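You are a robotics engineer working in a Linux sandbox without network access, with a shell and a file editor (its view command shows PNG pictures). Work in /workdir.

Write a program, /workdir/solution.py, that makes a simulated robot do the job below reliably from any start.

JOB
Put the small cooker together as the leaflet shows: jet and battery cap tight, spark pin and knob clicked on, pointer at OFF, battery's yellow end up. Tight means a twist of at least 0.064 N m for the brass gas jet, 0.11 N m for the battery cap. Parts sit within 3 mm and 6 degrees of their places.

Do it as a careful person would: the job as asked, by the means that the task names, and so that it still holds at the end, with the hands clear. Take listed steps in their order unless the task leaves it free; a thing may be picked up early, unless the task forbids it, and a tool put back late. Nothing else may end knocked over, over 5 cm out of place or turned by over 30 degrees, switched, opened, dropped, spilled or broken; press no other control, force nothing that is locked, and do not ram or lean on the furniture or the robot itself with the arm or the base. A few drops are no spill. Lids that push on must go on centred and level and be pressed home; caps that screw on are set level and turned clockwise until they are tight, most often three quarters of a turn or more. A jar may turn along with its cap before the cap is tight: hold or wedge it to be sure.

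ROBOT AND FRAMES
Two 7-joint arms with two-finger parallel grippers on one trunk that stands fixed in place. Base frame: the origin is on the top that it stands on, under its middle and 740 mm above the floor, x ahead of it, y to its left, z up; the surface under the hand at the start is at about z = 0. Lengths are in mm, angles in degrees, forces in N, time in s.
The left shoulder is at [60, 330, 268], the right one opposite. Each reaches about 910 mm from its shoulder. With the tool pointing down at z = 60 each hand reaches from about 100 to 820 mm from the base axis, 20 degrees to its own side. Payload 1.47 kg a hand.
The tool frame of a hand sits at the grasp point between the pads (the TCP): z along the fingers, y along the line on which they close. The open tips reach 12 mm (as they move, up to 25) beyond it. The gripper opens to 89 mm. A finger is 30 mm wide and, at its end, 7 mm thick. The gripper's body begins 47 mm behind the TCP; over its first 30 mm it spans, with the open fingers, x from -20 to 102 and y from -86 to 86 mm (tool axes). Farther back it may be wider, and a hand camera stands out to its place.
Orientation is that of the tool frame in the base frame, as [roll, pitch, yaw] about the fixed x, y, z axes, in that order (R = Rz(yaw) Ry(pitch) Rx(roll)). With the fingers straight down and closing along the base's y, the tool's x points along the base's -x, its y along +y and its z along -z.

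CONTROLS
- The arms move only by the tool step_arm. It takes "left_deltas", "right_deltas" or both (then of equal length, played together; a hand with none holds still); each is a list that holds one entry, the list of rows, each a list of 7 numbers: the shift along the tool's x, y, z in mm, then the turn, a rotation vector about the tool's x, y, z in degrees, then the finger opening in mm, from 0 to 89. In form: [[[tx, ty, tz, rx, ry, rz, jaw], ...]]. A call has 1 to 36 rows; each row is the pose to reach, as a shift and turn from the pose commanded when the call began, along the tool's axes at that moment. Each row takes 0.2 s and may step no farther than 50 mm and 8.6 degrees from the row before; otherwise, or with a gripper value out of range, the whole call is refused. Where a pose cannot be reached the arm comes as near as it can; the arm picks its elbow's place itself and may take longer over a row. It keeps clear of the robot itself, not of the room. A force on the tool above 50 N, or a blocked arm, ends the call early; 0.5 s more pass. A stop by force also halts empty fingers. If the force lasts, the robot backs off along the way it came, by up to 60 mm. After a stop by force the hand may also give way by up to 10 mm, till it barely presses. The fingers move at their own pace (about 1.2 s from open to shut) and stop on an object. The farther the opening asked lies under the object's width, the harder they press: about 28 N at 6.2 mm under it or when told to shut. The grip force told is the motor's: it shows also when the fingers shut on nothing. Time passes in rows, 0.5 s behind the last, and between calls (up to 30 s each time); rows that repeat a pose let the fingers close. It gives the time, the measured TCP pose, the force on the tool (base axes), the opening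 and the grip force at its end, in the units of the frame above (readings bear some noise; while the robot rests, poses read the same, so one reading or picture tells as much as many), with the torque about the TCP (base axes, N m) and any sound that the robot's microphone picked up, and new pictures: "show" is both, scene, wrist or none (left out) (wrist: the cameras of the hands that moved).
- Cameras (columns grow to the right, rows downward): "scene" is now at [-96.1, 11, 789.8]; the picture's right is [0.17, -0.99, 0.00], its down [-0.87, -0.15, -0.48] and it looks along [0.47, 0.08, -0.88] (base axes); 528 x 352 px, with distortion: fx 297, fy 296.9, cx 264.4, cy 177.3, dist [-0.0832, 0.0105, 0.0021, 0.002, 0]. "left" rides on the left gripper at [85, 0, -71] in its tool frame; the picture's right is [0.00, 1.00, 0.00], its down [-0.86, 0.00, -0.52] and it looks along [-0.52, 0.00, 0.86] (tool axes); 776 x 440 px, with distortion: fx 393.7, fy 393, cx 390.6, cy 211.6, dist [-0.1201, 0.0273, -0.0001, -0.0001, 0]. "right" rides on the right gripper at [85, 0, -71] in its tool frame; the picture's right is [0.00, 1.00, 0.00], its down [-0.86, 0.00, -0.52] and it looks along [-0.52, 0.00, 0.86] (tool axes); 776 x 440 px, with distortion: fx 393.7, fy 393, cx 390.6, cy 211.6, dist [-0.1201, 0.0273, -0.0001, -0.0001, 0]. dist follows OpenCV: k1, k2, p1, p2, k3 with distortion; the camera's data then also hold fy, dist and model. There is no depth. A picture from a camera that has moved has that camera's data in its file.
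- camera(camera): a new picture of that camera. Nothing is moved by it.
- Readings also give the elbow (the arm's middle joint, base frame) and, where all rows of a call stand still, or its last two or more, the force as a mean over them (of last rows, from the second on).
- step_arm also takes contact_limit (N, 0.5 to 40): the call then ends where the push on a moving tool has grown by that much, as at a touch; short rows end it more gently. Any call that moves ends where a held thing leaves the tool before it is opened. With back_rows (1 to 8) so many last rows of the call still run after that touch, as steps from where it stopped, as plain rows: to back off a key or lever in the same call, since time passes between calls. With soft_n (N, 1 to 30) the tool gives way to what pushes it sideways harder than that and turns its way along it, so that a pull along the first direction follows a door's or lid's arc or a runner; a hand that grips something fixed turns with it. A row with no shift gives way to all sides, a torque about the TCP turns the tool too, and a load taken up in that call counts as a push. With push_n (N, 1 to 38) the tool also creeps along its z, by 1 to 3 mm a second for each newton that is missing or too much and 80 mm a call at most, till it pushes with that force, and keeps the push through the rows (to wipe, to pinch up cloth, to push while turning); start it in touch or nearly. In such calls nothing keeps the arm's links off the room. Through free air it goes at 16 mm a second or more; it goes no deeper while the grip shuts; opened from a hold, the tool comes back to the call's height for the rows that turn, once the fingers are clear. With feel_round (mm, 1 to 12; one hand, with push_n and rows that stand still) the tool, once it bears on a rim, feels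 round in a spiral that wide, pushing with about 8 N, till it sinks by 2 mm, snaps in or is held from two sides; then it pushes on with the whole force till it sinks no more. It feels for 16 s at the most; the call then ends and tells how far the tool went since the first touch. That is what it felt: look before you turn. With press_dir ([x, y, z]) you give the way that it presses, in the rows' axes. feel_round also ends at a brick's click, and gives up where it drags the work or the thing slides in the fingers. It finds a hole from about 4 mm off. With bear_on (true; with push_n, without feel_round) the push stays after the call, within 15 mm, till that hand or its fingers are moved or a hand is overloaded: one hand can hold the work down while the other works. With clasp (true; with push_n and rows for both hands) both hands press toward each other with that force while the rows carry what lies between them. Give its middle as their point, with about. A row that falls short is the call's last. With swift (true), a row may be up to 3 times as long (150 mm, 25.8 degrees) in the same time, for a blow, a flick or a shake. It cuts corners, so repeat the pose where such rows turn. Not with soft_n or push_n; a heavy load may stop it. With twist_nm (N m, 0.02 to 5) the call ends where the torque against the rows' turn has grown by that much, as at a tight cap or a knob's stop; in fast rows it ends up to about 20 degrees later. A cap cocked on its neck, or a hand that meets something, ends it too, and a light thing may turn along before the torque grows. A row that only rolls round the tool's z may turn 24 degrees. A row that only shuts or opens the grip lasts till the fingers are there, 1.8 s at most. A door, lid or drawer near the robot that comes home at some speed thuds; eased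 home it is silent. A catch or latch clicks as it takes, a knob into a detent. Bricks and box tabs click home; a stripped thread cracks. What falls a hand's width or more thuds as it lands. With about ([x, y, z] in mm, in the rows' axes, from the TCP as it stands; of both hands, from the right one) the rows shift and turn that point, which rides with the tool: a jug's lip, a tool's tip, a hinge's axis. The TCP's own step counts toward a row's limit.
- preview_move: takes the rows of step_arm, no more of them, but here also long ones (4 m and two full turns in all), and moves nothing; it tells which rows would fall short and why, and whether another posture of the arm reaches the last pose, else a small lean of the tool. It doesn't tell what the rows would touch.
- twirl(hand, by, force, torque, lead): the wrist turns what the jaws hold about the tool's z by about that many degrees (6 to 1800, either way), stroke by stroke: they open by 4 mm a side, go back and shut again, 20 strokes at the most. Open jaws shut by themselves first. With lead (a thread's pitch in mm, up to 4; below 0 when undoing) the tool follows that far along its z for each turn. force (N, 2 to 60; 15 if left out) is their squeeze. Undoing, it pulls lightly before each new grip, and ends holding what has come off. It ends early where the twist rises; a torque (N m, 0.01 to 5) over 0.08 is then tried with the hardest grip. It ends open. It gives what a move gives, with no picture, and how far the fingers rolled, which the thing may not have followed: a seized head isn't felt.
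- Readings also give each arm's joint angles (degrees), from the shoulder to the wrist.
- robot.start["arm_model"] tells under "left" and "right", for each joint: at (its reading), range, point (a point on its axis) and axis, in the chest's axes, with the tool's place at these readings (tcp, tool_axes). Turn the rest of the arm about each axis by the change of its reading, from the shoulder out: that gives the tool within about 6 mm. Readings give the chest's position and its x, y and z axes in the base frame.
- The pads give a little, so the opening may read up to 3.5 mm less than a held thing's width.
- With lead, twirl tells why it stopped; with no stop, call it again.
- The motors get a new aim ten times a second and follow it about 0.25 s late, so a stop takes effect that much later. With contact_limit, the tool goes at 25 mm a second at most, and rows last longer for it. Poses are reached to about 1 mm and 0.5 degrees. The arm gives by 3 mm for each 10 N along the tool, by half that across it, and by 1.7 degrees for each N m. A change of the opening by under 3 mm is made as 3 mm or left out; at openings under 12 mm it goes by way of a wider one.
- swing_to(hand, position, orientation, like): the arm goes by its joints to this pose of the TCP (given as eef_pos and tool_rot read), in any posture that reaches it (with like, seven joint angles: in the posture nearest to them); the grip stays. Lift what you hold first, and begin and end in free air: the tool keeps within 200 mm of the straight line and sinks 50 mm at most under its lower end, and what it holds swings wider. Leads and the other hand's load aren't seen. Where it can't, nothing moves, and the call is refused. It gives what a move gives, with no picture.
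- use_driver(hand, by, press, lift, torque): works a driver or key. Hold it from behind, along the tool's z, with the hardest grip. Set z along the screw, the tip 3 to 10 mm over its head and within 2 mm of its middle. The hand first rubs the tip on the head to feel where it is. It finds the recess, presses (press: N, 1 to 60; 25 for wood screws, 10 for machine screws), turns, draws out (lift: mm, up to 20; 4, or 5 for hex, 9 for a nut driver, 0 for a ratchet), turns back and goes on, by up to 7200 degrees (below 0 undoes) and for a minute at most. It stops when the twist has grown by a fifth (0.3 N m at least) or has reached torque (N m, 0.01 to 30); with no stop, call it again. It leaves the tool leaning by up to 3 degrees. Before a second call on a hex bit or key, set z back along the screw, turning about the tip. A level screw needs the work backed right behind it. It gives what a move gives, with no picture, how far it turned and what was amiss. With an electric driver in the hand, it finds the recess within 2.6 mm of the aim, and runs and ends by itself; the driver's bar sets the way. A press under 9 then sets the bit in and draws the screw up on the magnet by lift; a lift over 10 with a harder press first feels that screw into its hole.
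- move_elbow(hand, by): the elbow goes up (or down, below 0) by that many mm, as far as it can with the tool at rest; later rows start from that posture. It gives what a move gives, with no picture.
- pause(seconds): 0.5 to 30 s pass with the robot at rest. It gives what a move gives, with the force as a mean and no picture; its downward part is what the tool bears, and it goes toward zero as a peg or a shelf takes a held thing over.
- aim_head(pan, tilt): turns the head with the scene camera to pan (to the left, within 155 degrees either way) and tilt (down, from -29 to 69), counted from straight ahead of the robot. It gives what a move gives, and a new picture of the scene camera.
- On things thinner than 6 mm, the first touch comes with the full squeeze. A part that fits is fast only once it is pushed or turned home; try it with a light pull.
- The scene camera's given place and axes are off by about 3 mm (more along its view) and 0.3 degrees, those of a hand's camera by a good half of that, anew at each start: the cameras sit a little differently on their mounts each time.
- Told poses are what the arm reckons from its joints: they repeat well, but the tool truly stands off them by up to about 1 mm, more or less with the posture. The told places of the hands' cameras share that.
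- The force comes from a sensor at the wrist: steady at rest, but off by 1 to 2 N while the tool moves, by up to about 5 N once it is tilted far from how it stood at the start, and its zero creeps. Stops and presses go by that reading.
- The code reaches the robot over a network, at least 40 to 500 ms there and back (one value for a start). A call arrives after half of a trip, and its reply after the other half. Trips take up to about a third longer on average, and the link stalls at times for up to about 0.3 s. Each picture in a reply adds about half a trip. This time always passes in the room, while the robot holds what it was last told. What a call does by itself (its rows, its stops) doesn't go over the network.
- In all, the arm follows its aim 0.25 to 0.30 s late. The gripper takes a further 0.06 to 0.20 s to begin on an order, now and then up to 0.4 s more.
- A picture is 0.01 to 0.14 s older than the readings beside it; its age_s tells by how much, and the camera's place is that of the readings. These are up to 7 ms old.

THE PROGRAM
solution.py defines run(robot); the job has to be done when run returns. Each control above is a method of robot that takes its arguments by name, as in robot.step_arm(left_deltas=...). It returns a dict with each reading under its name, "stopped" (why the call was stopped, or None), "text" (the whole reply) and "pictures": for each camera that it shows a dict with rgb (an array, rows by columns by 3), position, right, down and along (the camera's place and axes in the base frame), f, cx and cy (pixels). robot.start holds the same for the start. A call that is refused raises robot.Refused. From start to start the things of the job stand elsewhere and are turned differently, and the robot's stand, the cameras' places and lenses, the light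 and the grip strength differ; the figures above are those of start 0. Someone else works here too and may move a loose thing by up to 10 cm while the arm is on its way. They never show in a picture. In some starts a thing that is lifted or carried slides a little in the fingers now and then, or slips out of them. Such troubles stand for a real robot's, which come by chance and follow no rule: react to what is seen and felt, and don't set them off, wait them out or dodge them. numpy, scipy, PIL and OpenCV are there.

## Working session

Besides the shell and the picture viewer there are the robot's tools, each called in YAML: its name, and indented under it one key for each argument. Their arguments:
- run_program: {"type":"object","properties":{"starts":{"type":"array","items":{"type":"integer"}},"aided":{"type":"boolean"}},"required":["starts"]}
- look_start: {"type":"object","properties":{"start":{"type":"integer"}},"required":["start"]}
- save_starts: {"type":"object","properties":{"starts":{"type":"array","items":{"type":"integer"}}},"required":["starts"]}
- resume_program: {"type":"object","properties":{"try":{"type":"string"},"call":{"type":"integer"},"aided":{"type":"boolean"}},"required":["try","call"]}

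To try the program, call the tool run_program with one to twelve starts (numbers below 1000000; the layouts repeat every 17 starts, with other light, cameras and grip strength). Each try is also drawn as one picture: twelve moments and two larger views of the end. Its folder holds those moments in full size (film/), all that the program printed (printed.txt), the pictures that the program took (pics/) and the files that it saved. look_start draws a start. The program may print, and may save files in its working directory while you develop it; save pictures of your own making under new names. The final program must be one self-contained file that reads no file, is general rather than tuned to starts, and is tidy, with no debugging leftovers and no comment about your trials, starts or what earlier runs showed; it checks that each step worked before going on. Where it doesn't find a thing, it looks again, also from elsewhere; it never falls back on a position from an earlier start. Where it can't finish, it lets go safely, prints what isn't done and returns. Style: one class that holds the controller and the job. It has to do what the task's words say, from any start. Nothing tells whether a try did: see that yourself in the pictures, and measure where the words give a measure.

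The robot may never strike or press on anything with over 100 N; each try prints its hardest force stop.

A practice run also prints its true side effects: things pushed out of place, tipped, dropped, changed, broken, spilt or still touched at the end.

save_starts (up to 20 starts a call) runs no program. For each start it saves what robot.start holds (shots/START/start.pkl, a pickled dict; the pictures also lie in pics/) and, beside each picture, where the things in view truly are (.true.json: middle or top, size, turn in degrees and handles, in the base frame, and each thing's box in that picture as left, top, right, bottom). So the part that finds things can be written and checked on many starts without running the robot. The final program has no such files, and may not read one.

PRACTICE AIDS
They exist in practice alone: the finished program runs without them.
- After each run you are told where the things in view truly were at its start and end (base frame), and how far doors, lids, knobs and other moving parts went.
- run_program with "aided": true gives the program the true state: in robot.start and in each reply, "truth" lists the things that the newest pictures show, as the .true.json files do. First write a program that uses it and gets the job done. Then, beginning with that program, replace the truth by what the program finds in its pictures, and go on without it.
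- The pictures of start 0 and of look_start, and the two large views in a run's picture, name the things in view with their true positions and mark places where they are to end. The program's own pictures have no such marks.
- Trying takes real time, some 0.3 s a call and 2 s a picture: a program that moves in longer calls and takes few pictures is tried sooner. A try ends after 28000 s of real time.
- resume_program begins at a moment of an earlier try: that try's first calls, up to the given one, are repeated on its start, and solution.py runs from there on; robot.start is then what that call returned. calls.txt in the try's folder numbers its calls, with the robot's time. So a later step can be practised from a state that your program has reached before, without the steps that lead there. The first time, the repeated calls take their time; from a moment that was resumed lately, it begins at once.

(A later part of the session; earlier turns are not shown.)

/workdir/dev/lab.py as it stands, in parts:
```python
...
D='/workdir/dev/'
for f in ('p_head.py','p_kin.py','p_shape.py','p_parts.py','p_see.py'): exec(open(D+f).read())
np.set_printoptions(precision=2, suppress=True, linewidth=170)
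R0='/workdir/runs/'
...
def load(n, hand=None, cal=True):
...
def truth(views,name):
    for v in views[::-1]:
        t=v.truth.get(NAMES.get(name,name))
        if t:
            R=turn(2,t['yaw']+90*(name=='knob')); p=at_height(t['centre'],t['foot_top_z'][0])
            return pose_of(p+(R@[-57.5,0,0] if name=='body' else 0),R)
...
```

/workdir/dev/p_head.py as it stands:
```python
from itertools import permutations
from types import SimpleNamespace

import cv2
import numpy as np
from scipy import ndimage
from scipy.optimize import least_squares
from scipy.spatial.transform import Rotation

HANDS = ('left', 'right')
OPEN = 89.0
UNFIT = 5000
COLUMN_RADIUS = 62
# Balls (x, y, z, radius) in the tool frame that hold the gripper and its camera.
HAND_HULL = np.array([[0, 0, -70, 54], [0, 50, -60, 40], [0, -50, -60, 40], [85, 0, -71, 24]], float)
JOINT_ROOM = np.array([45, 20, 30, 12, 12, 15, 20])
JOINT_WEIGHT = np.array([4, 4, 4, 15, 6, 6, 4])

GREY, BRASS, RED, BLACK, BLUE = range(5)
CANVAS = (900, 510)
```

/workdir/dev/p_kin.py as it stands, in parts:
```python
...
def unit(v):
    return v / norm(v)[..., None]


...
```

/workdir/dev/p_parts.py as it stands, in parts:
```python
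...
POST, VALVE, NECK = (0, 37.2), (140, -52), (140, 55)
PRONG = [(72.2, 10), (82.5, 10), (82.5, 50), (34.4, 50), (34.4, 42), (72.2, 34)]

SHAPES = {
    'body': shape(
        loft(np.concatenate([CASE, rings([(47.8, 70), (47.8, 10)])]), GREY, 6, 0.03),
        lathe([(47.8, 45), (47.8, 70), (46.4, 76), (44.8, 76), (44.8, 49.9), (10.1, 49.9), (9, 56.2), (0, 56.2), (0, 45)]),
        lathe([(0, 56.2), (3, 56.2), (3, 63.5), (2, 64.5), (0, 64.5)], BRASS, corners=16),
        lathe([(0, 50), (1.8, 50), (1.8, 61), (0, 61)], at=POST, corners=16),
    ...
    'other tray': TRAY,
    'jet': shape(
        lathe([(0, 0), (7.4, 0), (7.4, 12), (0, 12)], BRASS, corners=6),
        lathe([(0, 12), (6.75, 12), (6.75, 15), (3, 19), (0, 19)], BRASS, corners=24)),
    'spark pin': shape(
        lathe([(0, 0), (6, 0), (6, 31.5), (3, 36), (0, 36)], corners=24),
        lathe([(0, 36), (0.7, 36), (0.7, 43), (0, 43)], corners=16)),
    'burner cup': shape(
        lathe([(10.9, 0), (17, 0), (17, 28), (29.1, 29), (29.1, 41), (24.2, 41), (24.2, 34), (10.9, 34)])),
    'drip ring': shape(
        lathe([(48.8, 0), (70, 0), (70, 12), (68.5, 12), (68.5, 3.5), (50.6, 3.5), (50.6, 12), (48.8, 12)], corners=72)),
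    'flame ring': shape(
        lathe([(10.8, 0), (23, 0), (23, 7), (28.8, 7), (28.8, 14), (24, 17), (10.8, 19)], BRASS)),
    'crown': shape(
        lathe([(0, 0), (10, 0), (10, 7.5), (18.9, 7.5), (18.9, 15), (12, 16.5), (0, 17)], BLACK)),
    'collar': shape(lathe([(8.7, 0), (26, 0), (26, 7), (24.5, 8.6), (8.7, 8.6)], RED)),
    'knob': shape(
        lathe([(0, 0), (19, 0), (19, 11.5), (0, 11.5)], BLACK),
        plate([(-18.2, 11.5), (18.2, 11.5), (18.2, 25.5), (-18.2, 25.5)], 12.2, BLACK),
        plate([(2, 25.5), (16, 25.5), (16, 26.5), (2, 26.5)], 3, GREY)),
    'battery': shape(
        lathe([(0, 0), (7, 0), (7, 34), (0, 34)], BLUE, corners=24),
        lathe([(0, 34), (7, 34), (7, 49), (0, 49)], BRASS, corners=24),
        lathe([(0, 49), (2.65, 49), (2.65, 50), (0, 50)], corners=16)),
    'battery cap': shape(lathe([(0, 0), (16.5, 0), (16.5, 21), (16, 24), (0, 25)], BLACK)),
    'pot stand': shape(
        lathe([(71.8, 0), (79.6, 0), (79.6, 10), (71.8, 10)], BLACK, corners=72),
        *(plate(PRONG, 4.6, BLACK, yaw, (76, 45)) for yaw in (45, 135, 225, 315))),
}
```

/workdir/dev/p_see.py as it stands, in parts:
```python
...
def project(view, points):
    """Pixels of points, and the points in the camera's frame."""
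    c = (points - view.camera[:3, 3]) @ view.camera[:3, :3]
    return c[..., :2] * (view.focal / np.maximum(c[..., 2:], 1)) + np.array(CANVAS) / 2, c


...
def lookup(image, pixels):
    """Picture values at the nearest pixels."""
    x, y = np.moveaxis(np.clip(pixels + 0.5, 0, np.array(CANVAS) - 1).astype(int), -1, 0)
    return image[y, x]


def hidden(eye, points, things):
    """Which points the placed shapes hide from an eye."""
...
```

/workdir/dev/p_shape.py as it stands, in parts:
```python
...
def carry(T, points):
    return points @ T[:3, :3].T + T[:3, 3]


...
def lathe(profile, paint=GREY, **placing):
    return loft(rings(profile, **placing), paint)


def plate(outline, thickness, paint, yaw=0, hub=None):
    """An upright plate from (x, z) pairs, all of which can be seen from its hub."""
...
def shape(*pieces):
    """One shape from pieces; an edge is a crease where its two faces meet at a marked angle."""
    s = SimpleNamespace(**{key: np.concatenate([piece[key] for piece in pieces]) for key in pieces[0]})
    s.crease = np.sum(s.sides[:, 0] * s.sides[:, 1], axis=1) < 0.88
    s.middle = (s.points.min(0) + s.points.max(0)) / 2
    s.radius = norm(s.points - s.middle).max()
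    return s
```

View /tmp/b.png

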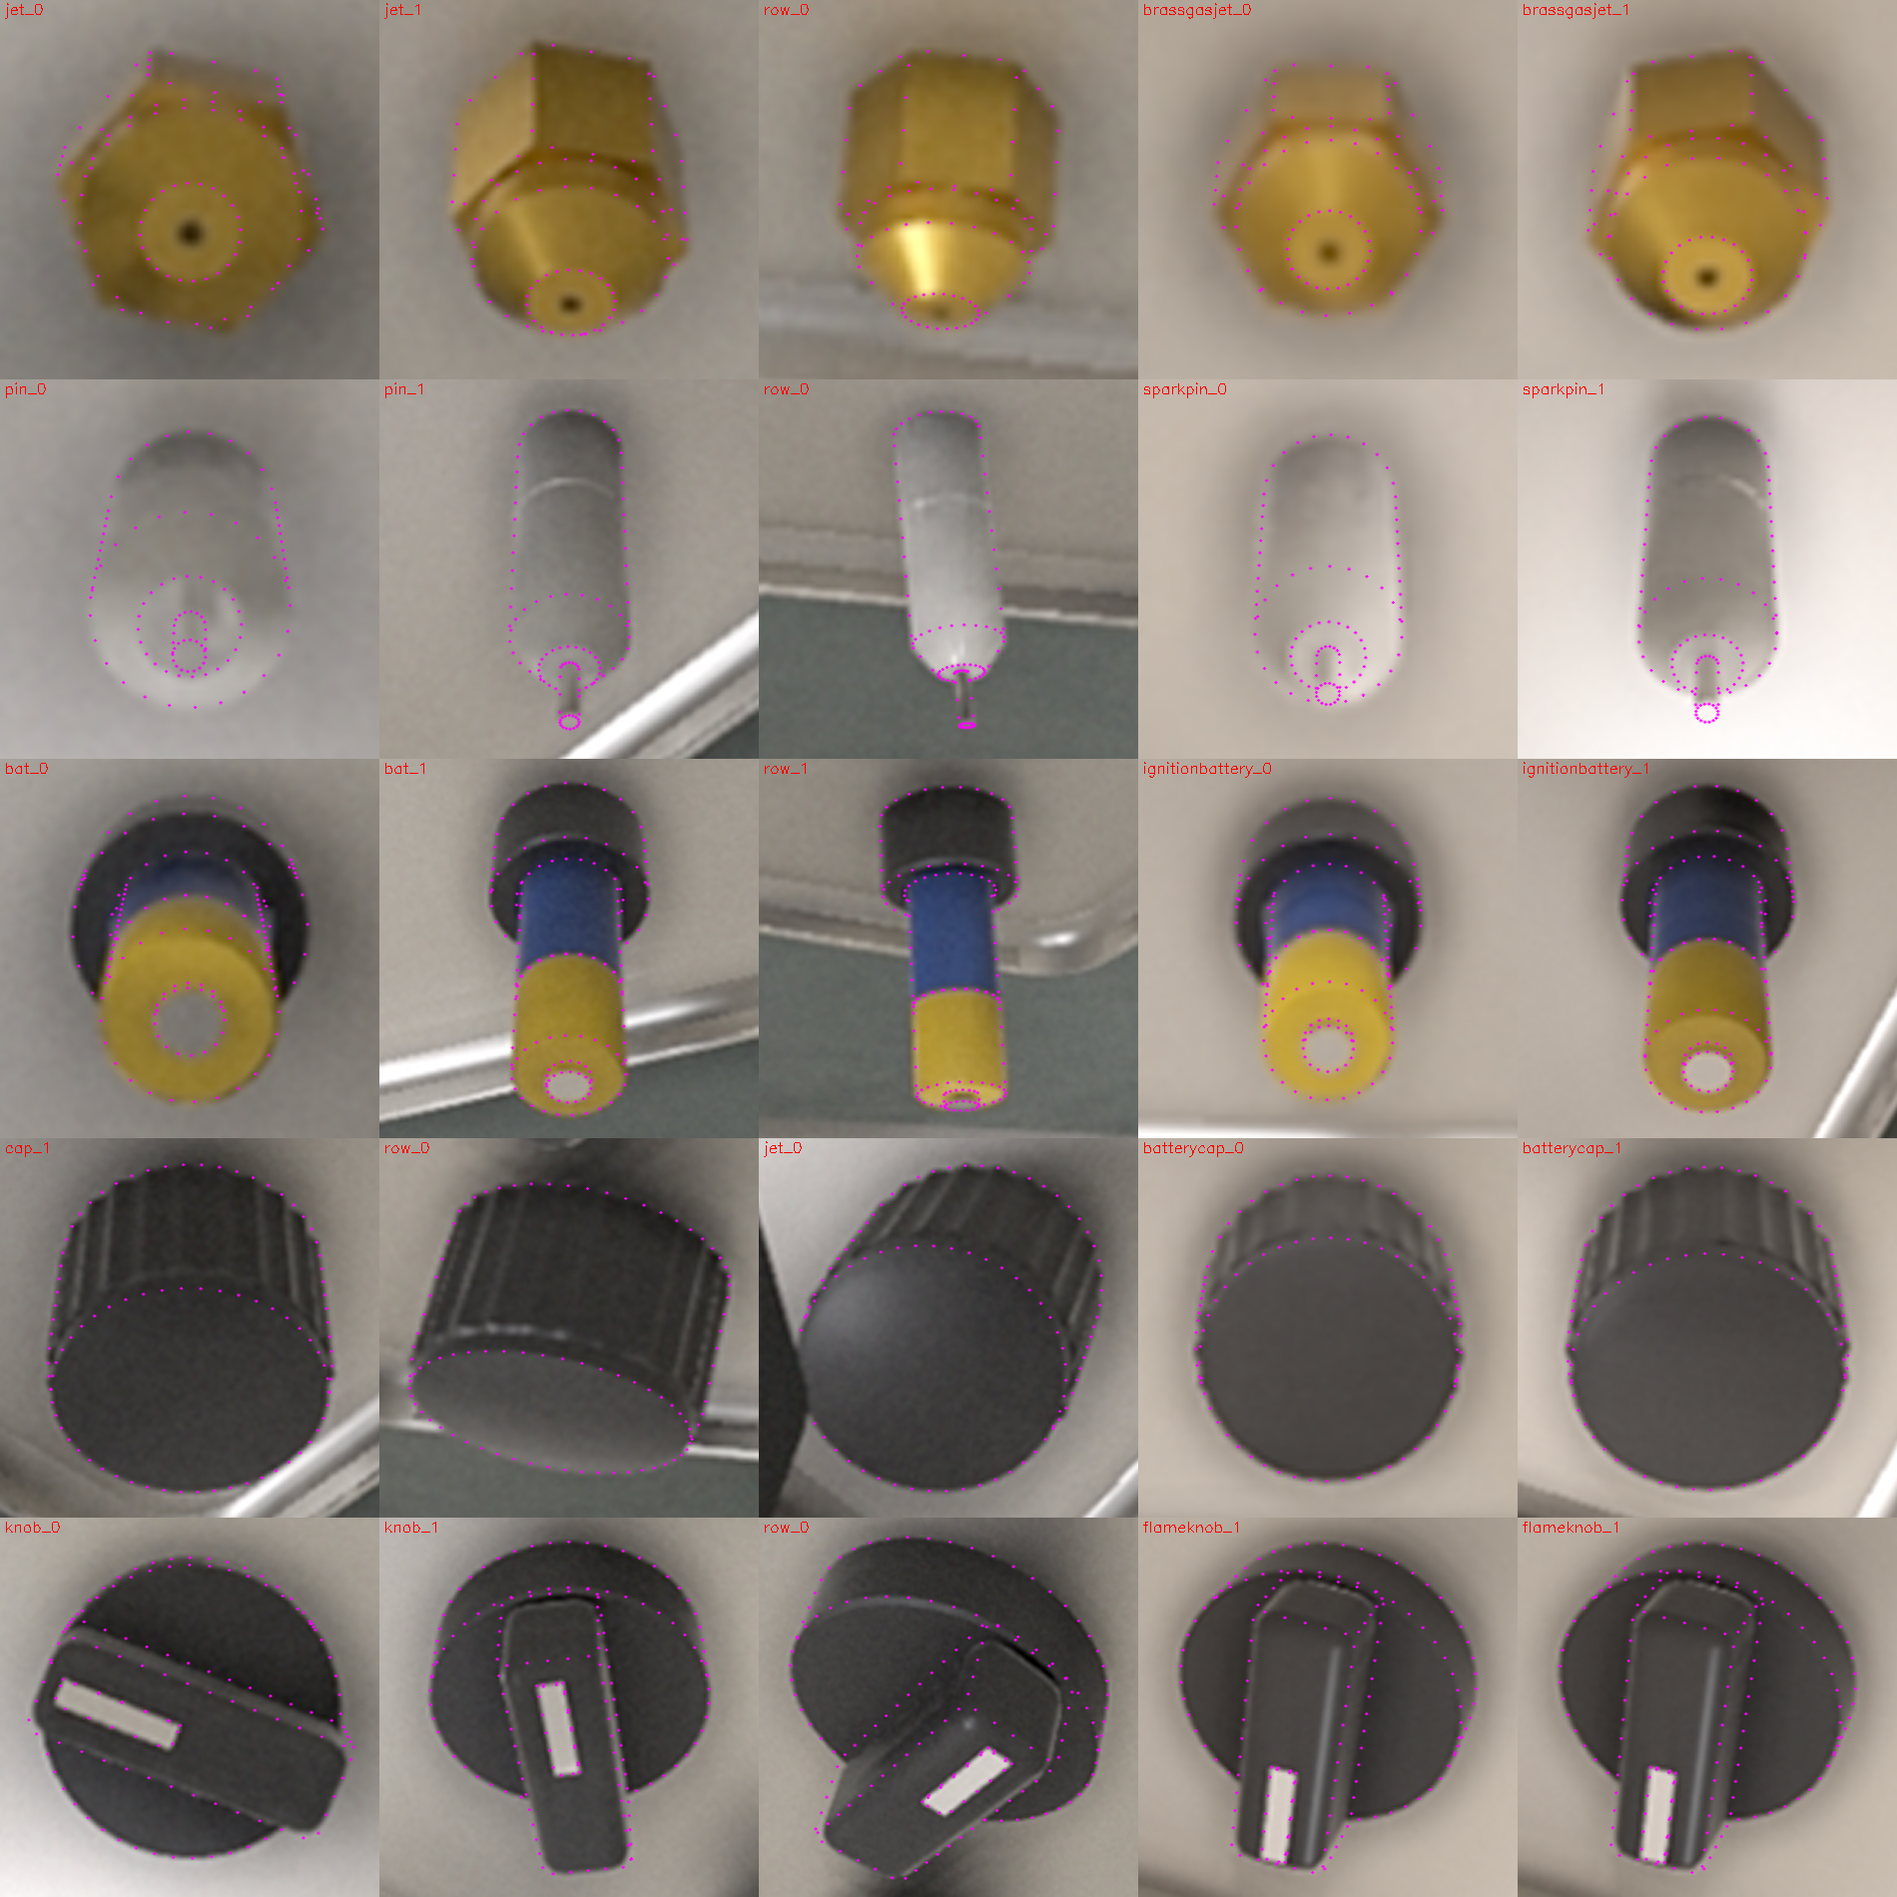

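View /tmp/a.png

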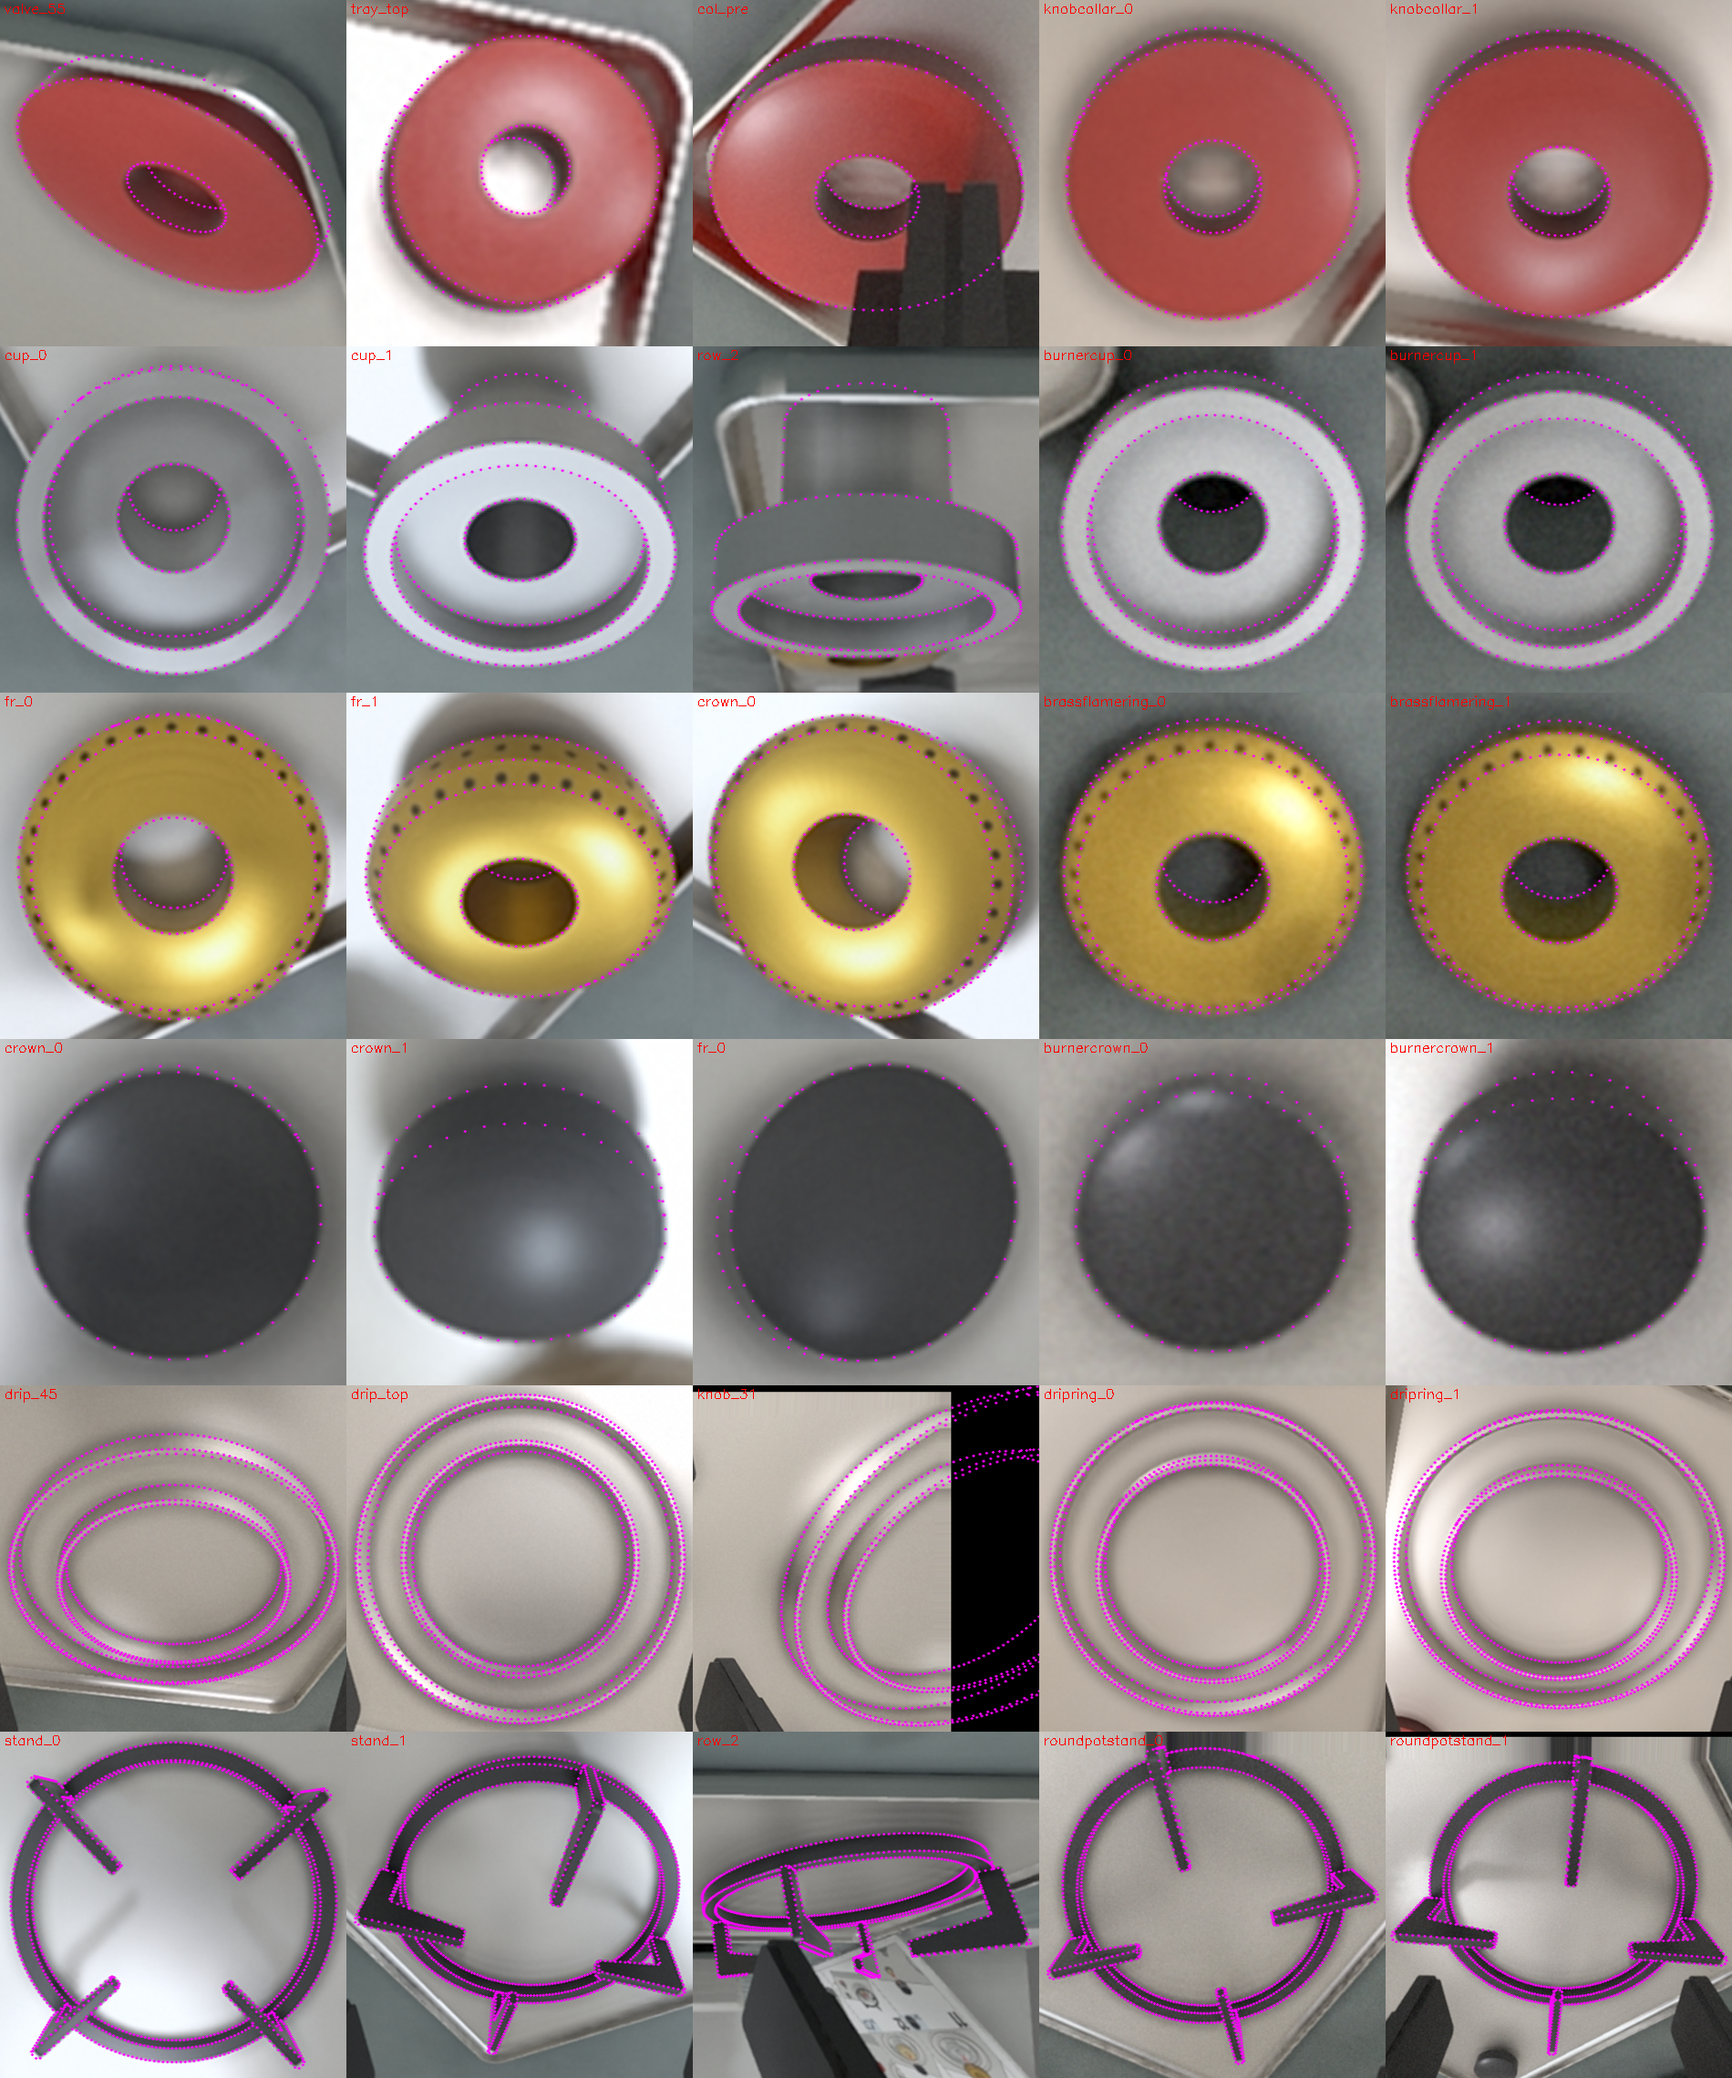

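```bash
cd /workdir/dev && python - <<'E'
s=open('p_parts.py').read()
a=s.index("    'jet': shape(")
s=s[:a]+'''    'jet': shape(
        lathe([(0, 0), (7.35, 0), (7.35, 12), (0, 12)], BRASS, corners=6),
        lathe([(0, 12), (6.75, 12), (6.75, 15), (3, 19), (0, 19)], BRASS, corners=24)),
    'spark pin': shape(
        lathe([(0, 0), (5.95, 0), (5.95, 31), (5.3, 33), (3, 36), (1.8, 36.4), (0, 36.4)], corners=24),
        lathe([(0, 36.4), (0.8, 36.4), (0.8, 43), (0, 43)], corners=16)),
    'burner cup': shape(
        lathe([(10.8, 0), (17, 0), (17, 29), (29.1, 29), (29.1, 41), (24.2, 41), (24.2, 34), (10.8, 34)])),
    'drip ring': shape(
        lathe([(48.8, 0), (70, 0), (70, 11.7), (68.5, 11.7), (68.5, 1.6), (50.6, 1.6), (50.6, 11.7), (48.8, 11.7)], corners=72)),
    'flame ring': shape(
        lathe([(10.8, 0), (23, 0), (23, 7), (28.9, 7), (28.9, 14.5), (27.9, 16.5), (26, 18.2), (23, 19), (10.8, 19.3)], BRASS)),
    'crown': shape(
        lathe([(0, 0), (10, 0), (10, 7.5), (18.7, 7.5), (18.8, 14.5), (18.3, 15.8), (17, 16.7), (15, 17), (0, 17.2)], BLACK)),
    'collar': shape(lathe([(8.6, 0), (26, 0), (26, 8), (8.6, 8.3)], RED)),
    'knob': shape(
        lathe([(0, 0), (19, 0), (19, 11), (0, 11)], BLACK),
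        plate([(-18.1, 11), (18.1, 11), (18.1, 25), (-18.1, 25)], 12, BLACK),
        plate([(1.9, 26.5), (16.1, 26.5), (16.1, 27), (1.9, 27)], 3.1, GREY)),
    'battery': shape(
        lathe([(0, 0), (6.9, 0), (6.9, 33.6), (0, 33.6)], BLUE, corners=24),
        lathe([(0, 33.6), (6.9, 33.6), (6.9, 48.4), (0, 48.4)], BRASS, corners=24),
        lathe([(0, 48.4), (2.65, 48.4), (2.65, 50), (0, 50)], corners=16)),
    'battery cap': shape(lathe([(0, 0), (16.7, 0), (16.7, 19), (16, 23.4), (0, 25)], BLACK)),
    'pot stand': shape(
        lathe([(71.9, 0), (79.7, 0), (79.7, 10), (71.9, 10)], BLACK, corners=72),
        *(plate(PRONG, 4.5, BLACK, yaw, (76, 45)) for yaw in (45, 135, 225, 315))),
}
'''
s=s.replace("PRONG = [(72.2, 10), (82.5, 10), (82.5, 50), (34.4, 50), (34.4, 42), (72.2, 34)]","PRONG = [(72.3, 10), (82.5, 10), (82.5, 49.8), (34.3, 49.8), (34.3, 41.9), (72.3, 33.7)]")
open('p_parts.py','w').write(s)
E
cat > t12.py <<'E'
from lab import *
import collections
acc=collections.defaultdict(list)
files=sorted(glob.glob(R0+'024_start*/sv_?.pkl')+glob.glob(R0+'025_start*/*_?.pkl'))
for f in files:
    v=load(f[:-4]); rgb=cv2.GaussianBlur(v.rgb,(0,0),0.7); lum=rgb.mean(-1); px=rgb[v.inside][::7]; l=px.mean(1)
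    sat=np.ptp(px,axis=1)/(l+10); sel=(l>np.percentile(l,60))&(px.max(1)<250)&(sat<0.35); cast=np.median(px[sel]/l[sel,None],axis=0)
    white=np.median(l); eye=v.camera[:3,3]
    fl=np.median(lookup(lum,project(v,carry(v.tool,np.array([[x,y*44.6,z] for x in(-8,0,8) for y in(-1,1) for z in (-10,0,5)])))[0]))
    acc['_'].append([*cast,white,fl,np.percentile(l,90)])
    for n,s in SHAPES.items():
        T=truth([v],n)
        if T is None: continue
        c=carry(T,s.quads.mean(1)); nn=s.normals@T[:3,:3].T; a=np.sum(nn*unit(eye-c),1); ok=(a>0.3)&~hidden(eye,c,[(s,T),v.fingers]); pix=project(v,c)[0]; ok&=lookup(v.inside,pix)
        if n=='battery': ok&=c[:,2]>19
        for p in set(s.paints[ok]):
            k=ok&(s.paints==p); w=(s.areas*a)[k]; col=lookup(rgb,pix[k])/cast; i=np.random.choice(len(col),20,p=w/w.sum())
            acc[n,p]+=[[(r-g)/(r+g+b+30),(g-b)/(r+g+b+30),(r+g+b)/3/white,(r+g+b)/3/fl] for r,g,b in col[i]]
    pts=np.array([[x,y,0.] for x in (0,60,120) for y in (-450,-200,-150,150,440,500)]); pix=project(v,pts)[0]; ok=lookup(v.inside,pix)&~hidden(eye,pts,[v.fingers])
    acc['table']+=[[(r-g)/(r+g+b+30),(g-b)/(r+g+b+30),(r+g+b)/3/white,(r+g+b)/3/fl] for r,g,b in lookup(rgb,pix[ok])/cast]
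for k,a in acc.items(): print('%-28s'%str(k).replace('np.int64',''),*np.percentile(a,[10,50,90],axis=0).T.round(3).tolist())
E
python t12.py
```

```text
_                            [1.032, 1.052, 1.087] [1.0, 1.006, 1.02] [0.912, 0.936, 0.961] [67.102, 84.452, 102.473] [23.684, 30.017, 36.065] [126.24, 153.685, 194.465]
('burner cup', (0))          [-0.025, -0.011, -0.003] [-0.026, -0.016, 0.004] [0.527, 1.558, 2.161] [1.6, 5.133, 6.515]
('flame ring', (1))          [0.045, 0.088, 0.107] [0.157, 0.217, 0.233] [0.438, 1.021, 1.618] [1.259, 3.005, 4.754]
('crown', (3))               [-0.01, -0.002, 0.007] [-0.026, -0.011, 0.003] [0.374, 0.491, 0.885] [1.066, 1.394, 2.418]
('pot stand', (3))           [-0.007, 0.002, 0.012] [-0.017, -0.004, 0.011] [0.243, 0.372, 0.519] [0.612, 1.129, 1.517]
table                        [-0.033, -0.027, -0.012] [-0.012, -0.003, 0.006] [0.739, 0.992, 1.29] [1.995, 2.748, 4.027]
('body', (0))                [-0.025, -0.003, 0.006] [-0.013, 0.004, 0.018] [0.616, 1.291, 2.333] [1.643, 3.67, 5.848]
('body', (1))                [0.027, 0.067, 0.093] [0.05, 0.143, 0.194] [0.76, 1.015, 1.506] [2.043, 2.774, 3.932]
('drip ring', (0))           [-0.002, 0.004, 0.012] [-0.005, 0.006, 0.018] [1.032, 1.573, 2.102] [2.847, 4.176, 5.887]
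('collar', (2))              [0.14, 0.278, 0.353] [-0.008, 0.007, 0.018] [0.409, 0.829, 1.126] [1.236, 2.192, 3.154]
('knob', (0))                [-0.007, -0.004, 0.001] [-0.012, -0.009, 0.0] [1.458, 1.995, 2.207] [3.781, 5.236, 6.22]
('knob', (3))                [-0.008, 0.0, 0.009] [-0.018, -0.006, 0.007] [0.203, 0.376, 0.653] [0.568, 0.98, 1.904]
('body', (3))                [-0.008, 0.0, 0.01] [-0.017, -0.005, 0.01] [0.287, 0.475, 1.004] [0.776, 1.299, 2.409]
('jet', (1))                 [0.075, 0.096, 0.108] [0.152, 0.218, 0.237] [0.693, 0.933, 1.251] [1.921, 2.459, 3.451]
('battery cap', (3))         [-0.008, -0.001, 0.006] [-0.018, -0.007, 0.007] [0.305, 0.476, 0.629] [0.829, 1.271, 1.728]
('spark pin', (0))           [-0.008, -0.002, 0.005] [-0.014, -0.004, 0.007] [1.067, 1.471, 1.934] [3.035, 4.108, 5.34]
('battery', (0))             [0.004, 0.018, 0.063] [0.006, 0.049, 0.214] [1.101, 1.51, 1.912] [2.901, 4.158, 5.239]
('battery', (1))             [0.049, 0.069, 0.078] [0.151, 0.242, 0.274] [0.902, 1.185, 1.414] [2.413, 3.214, 3.81]
('battery', (4))             [-0.104, -0.077, -0.04] [-0.269, -0.221, -0.14] [0.278, 0.379, 0.509] [0.761, 1.047, 1.329]
```

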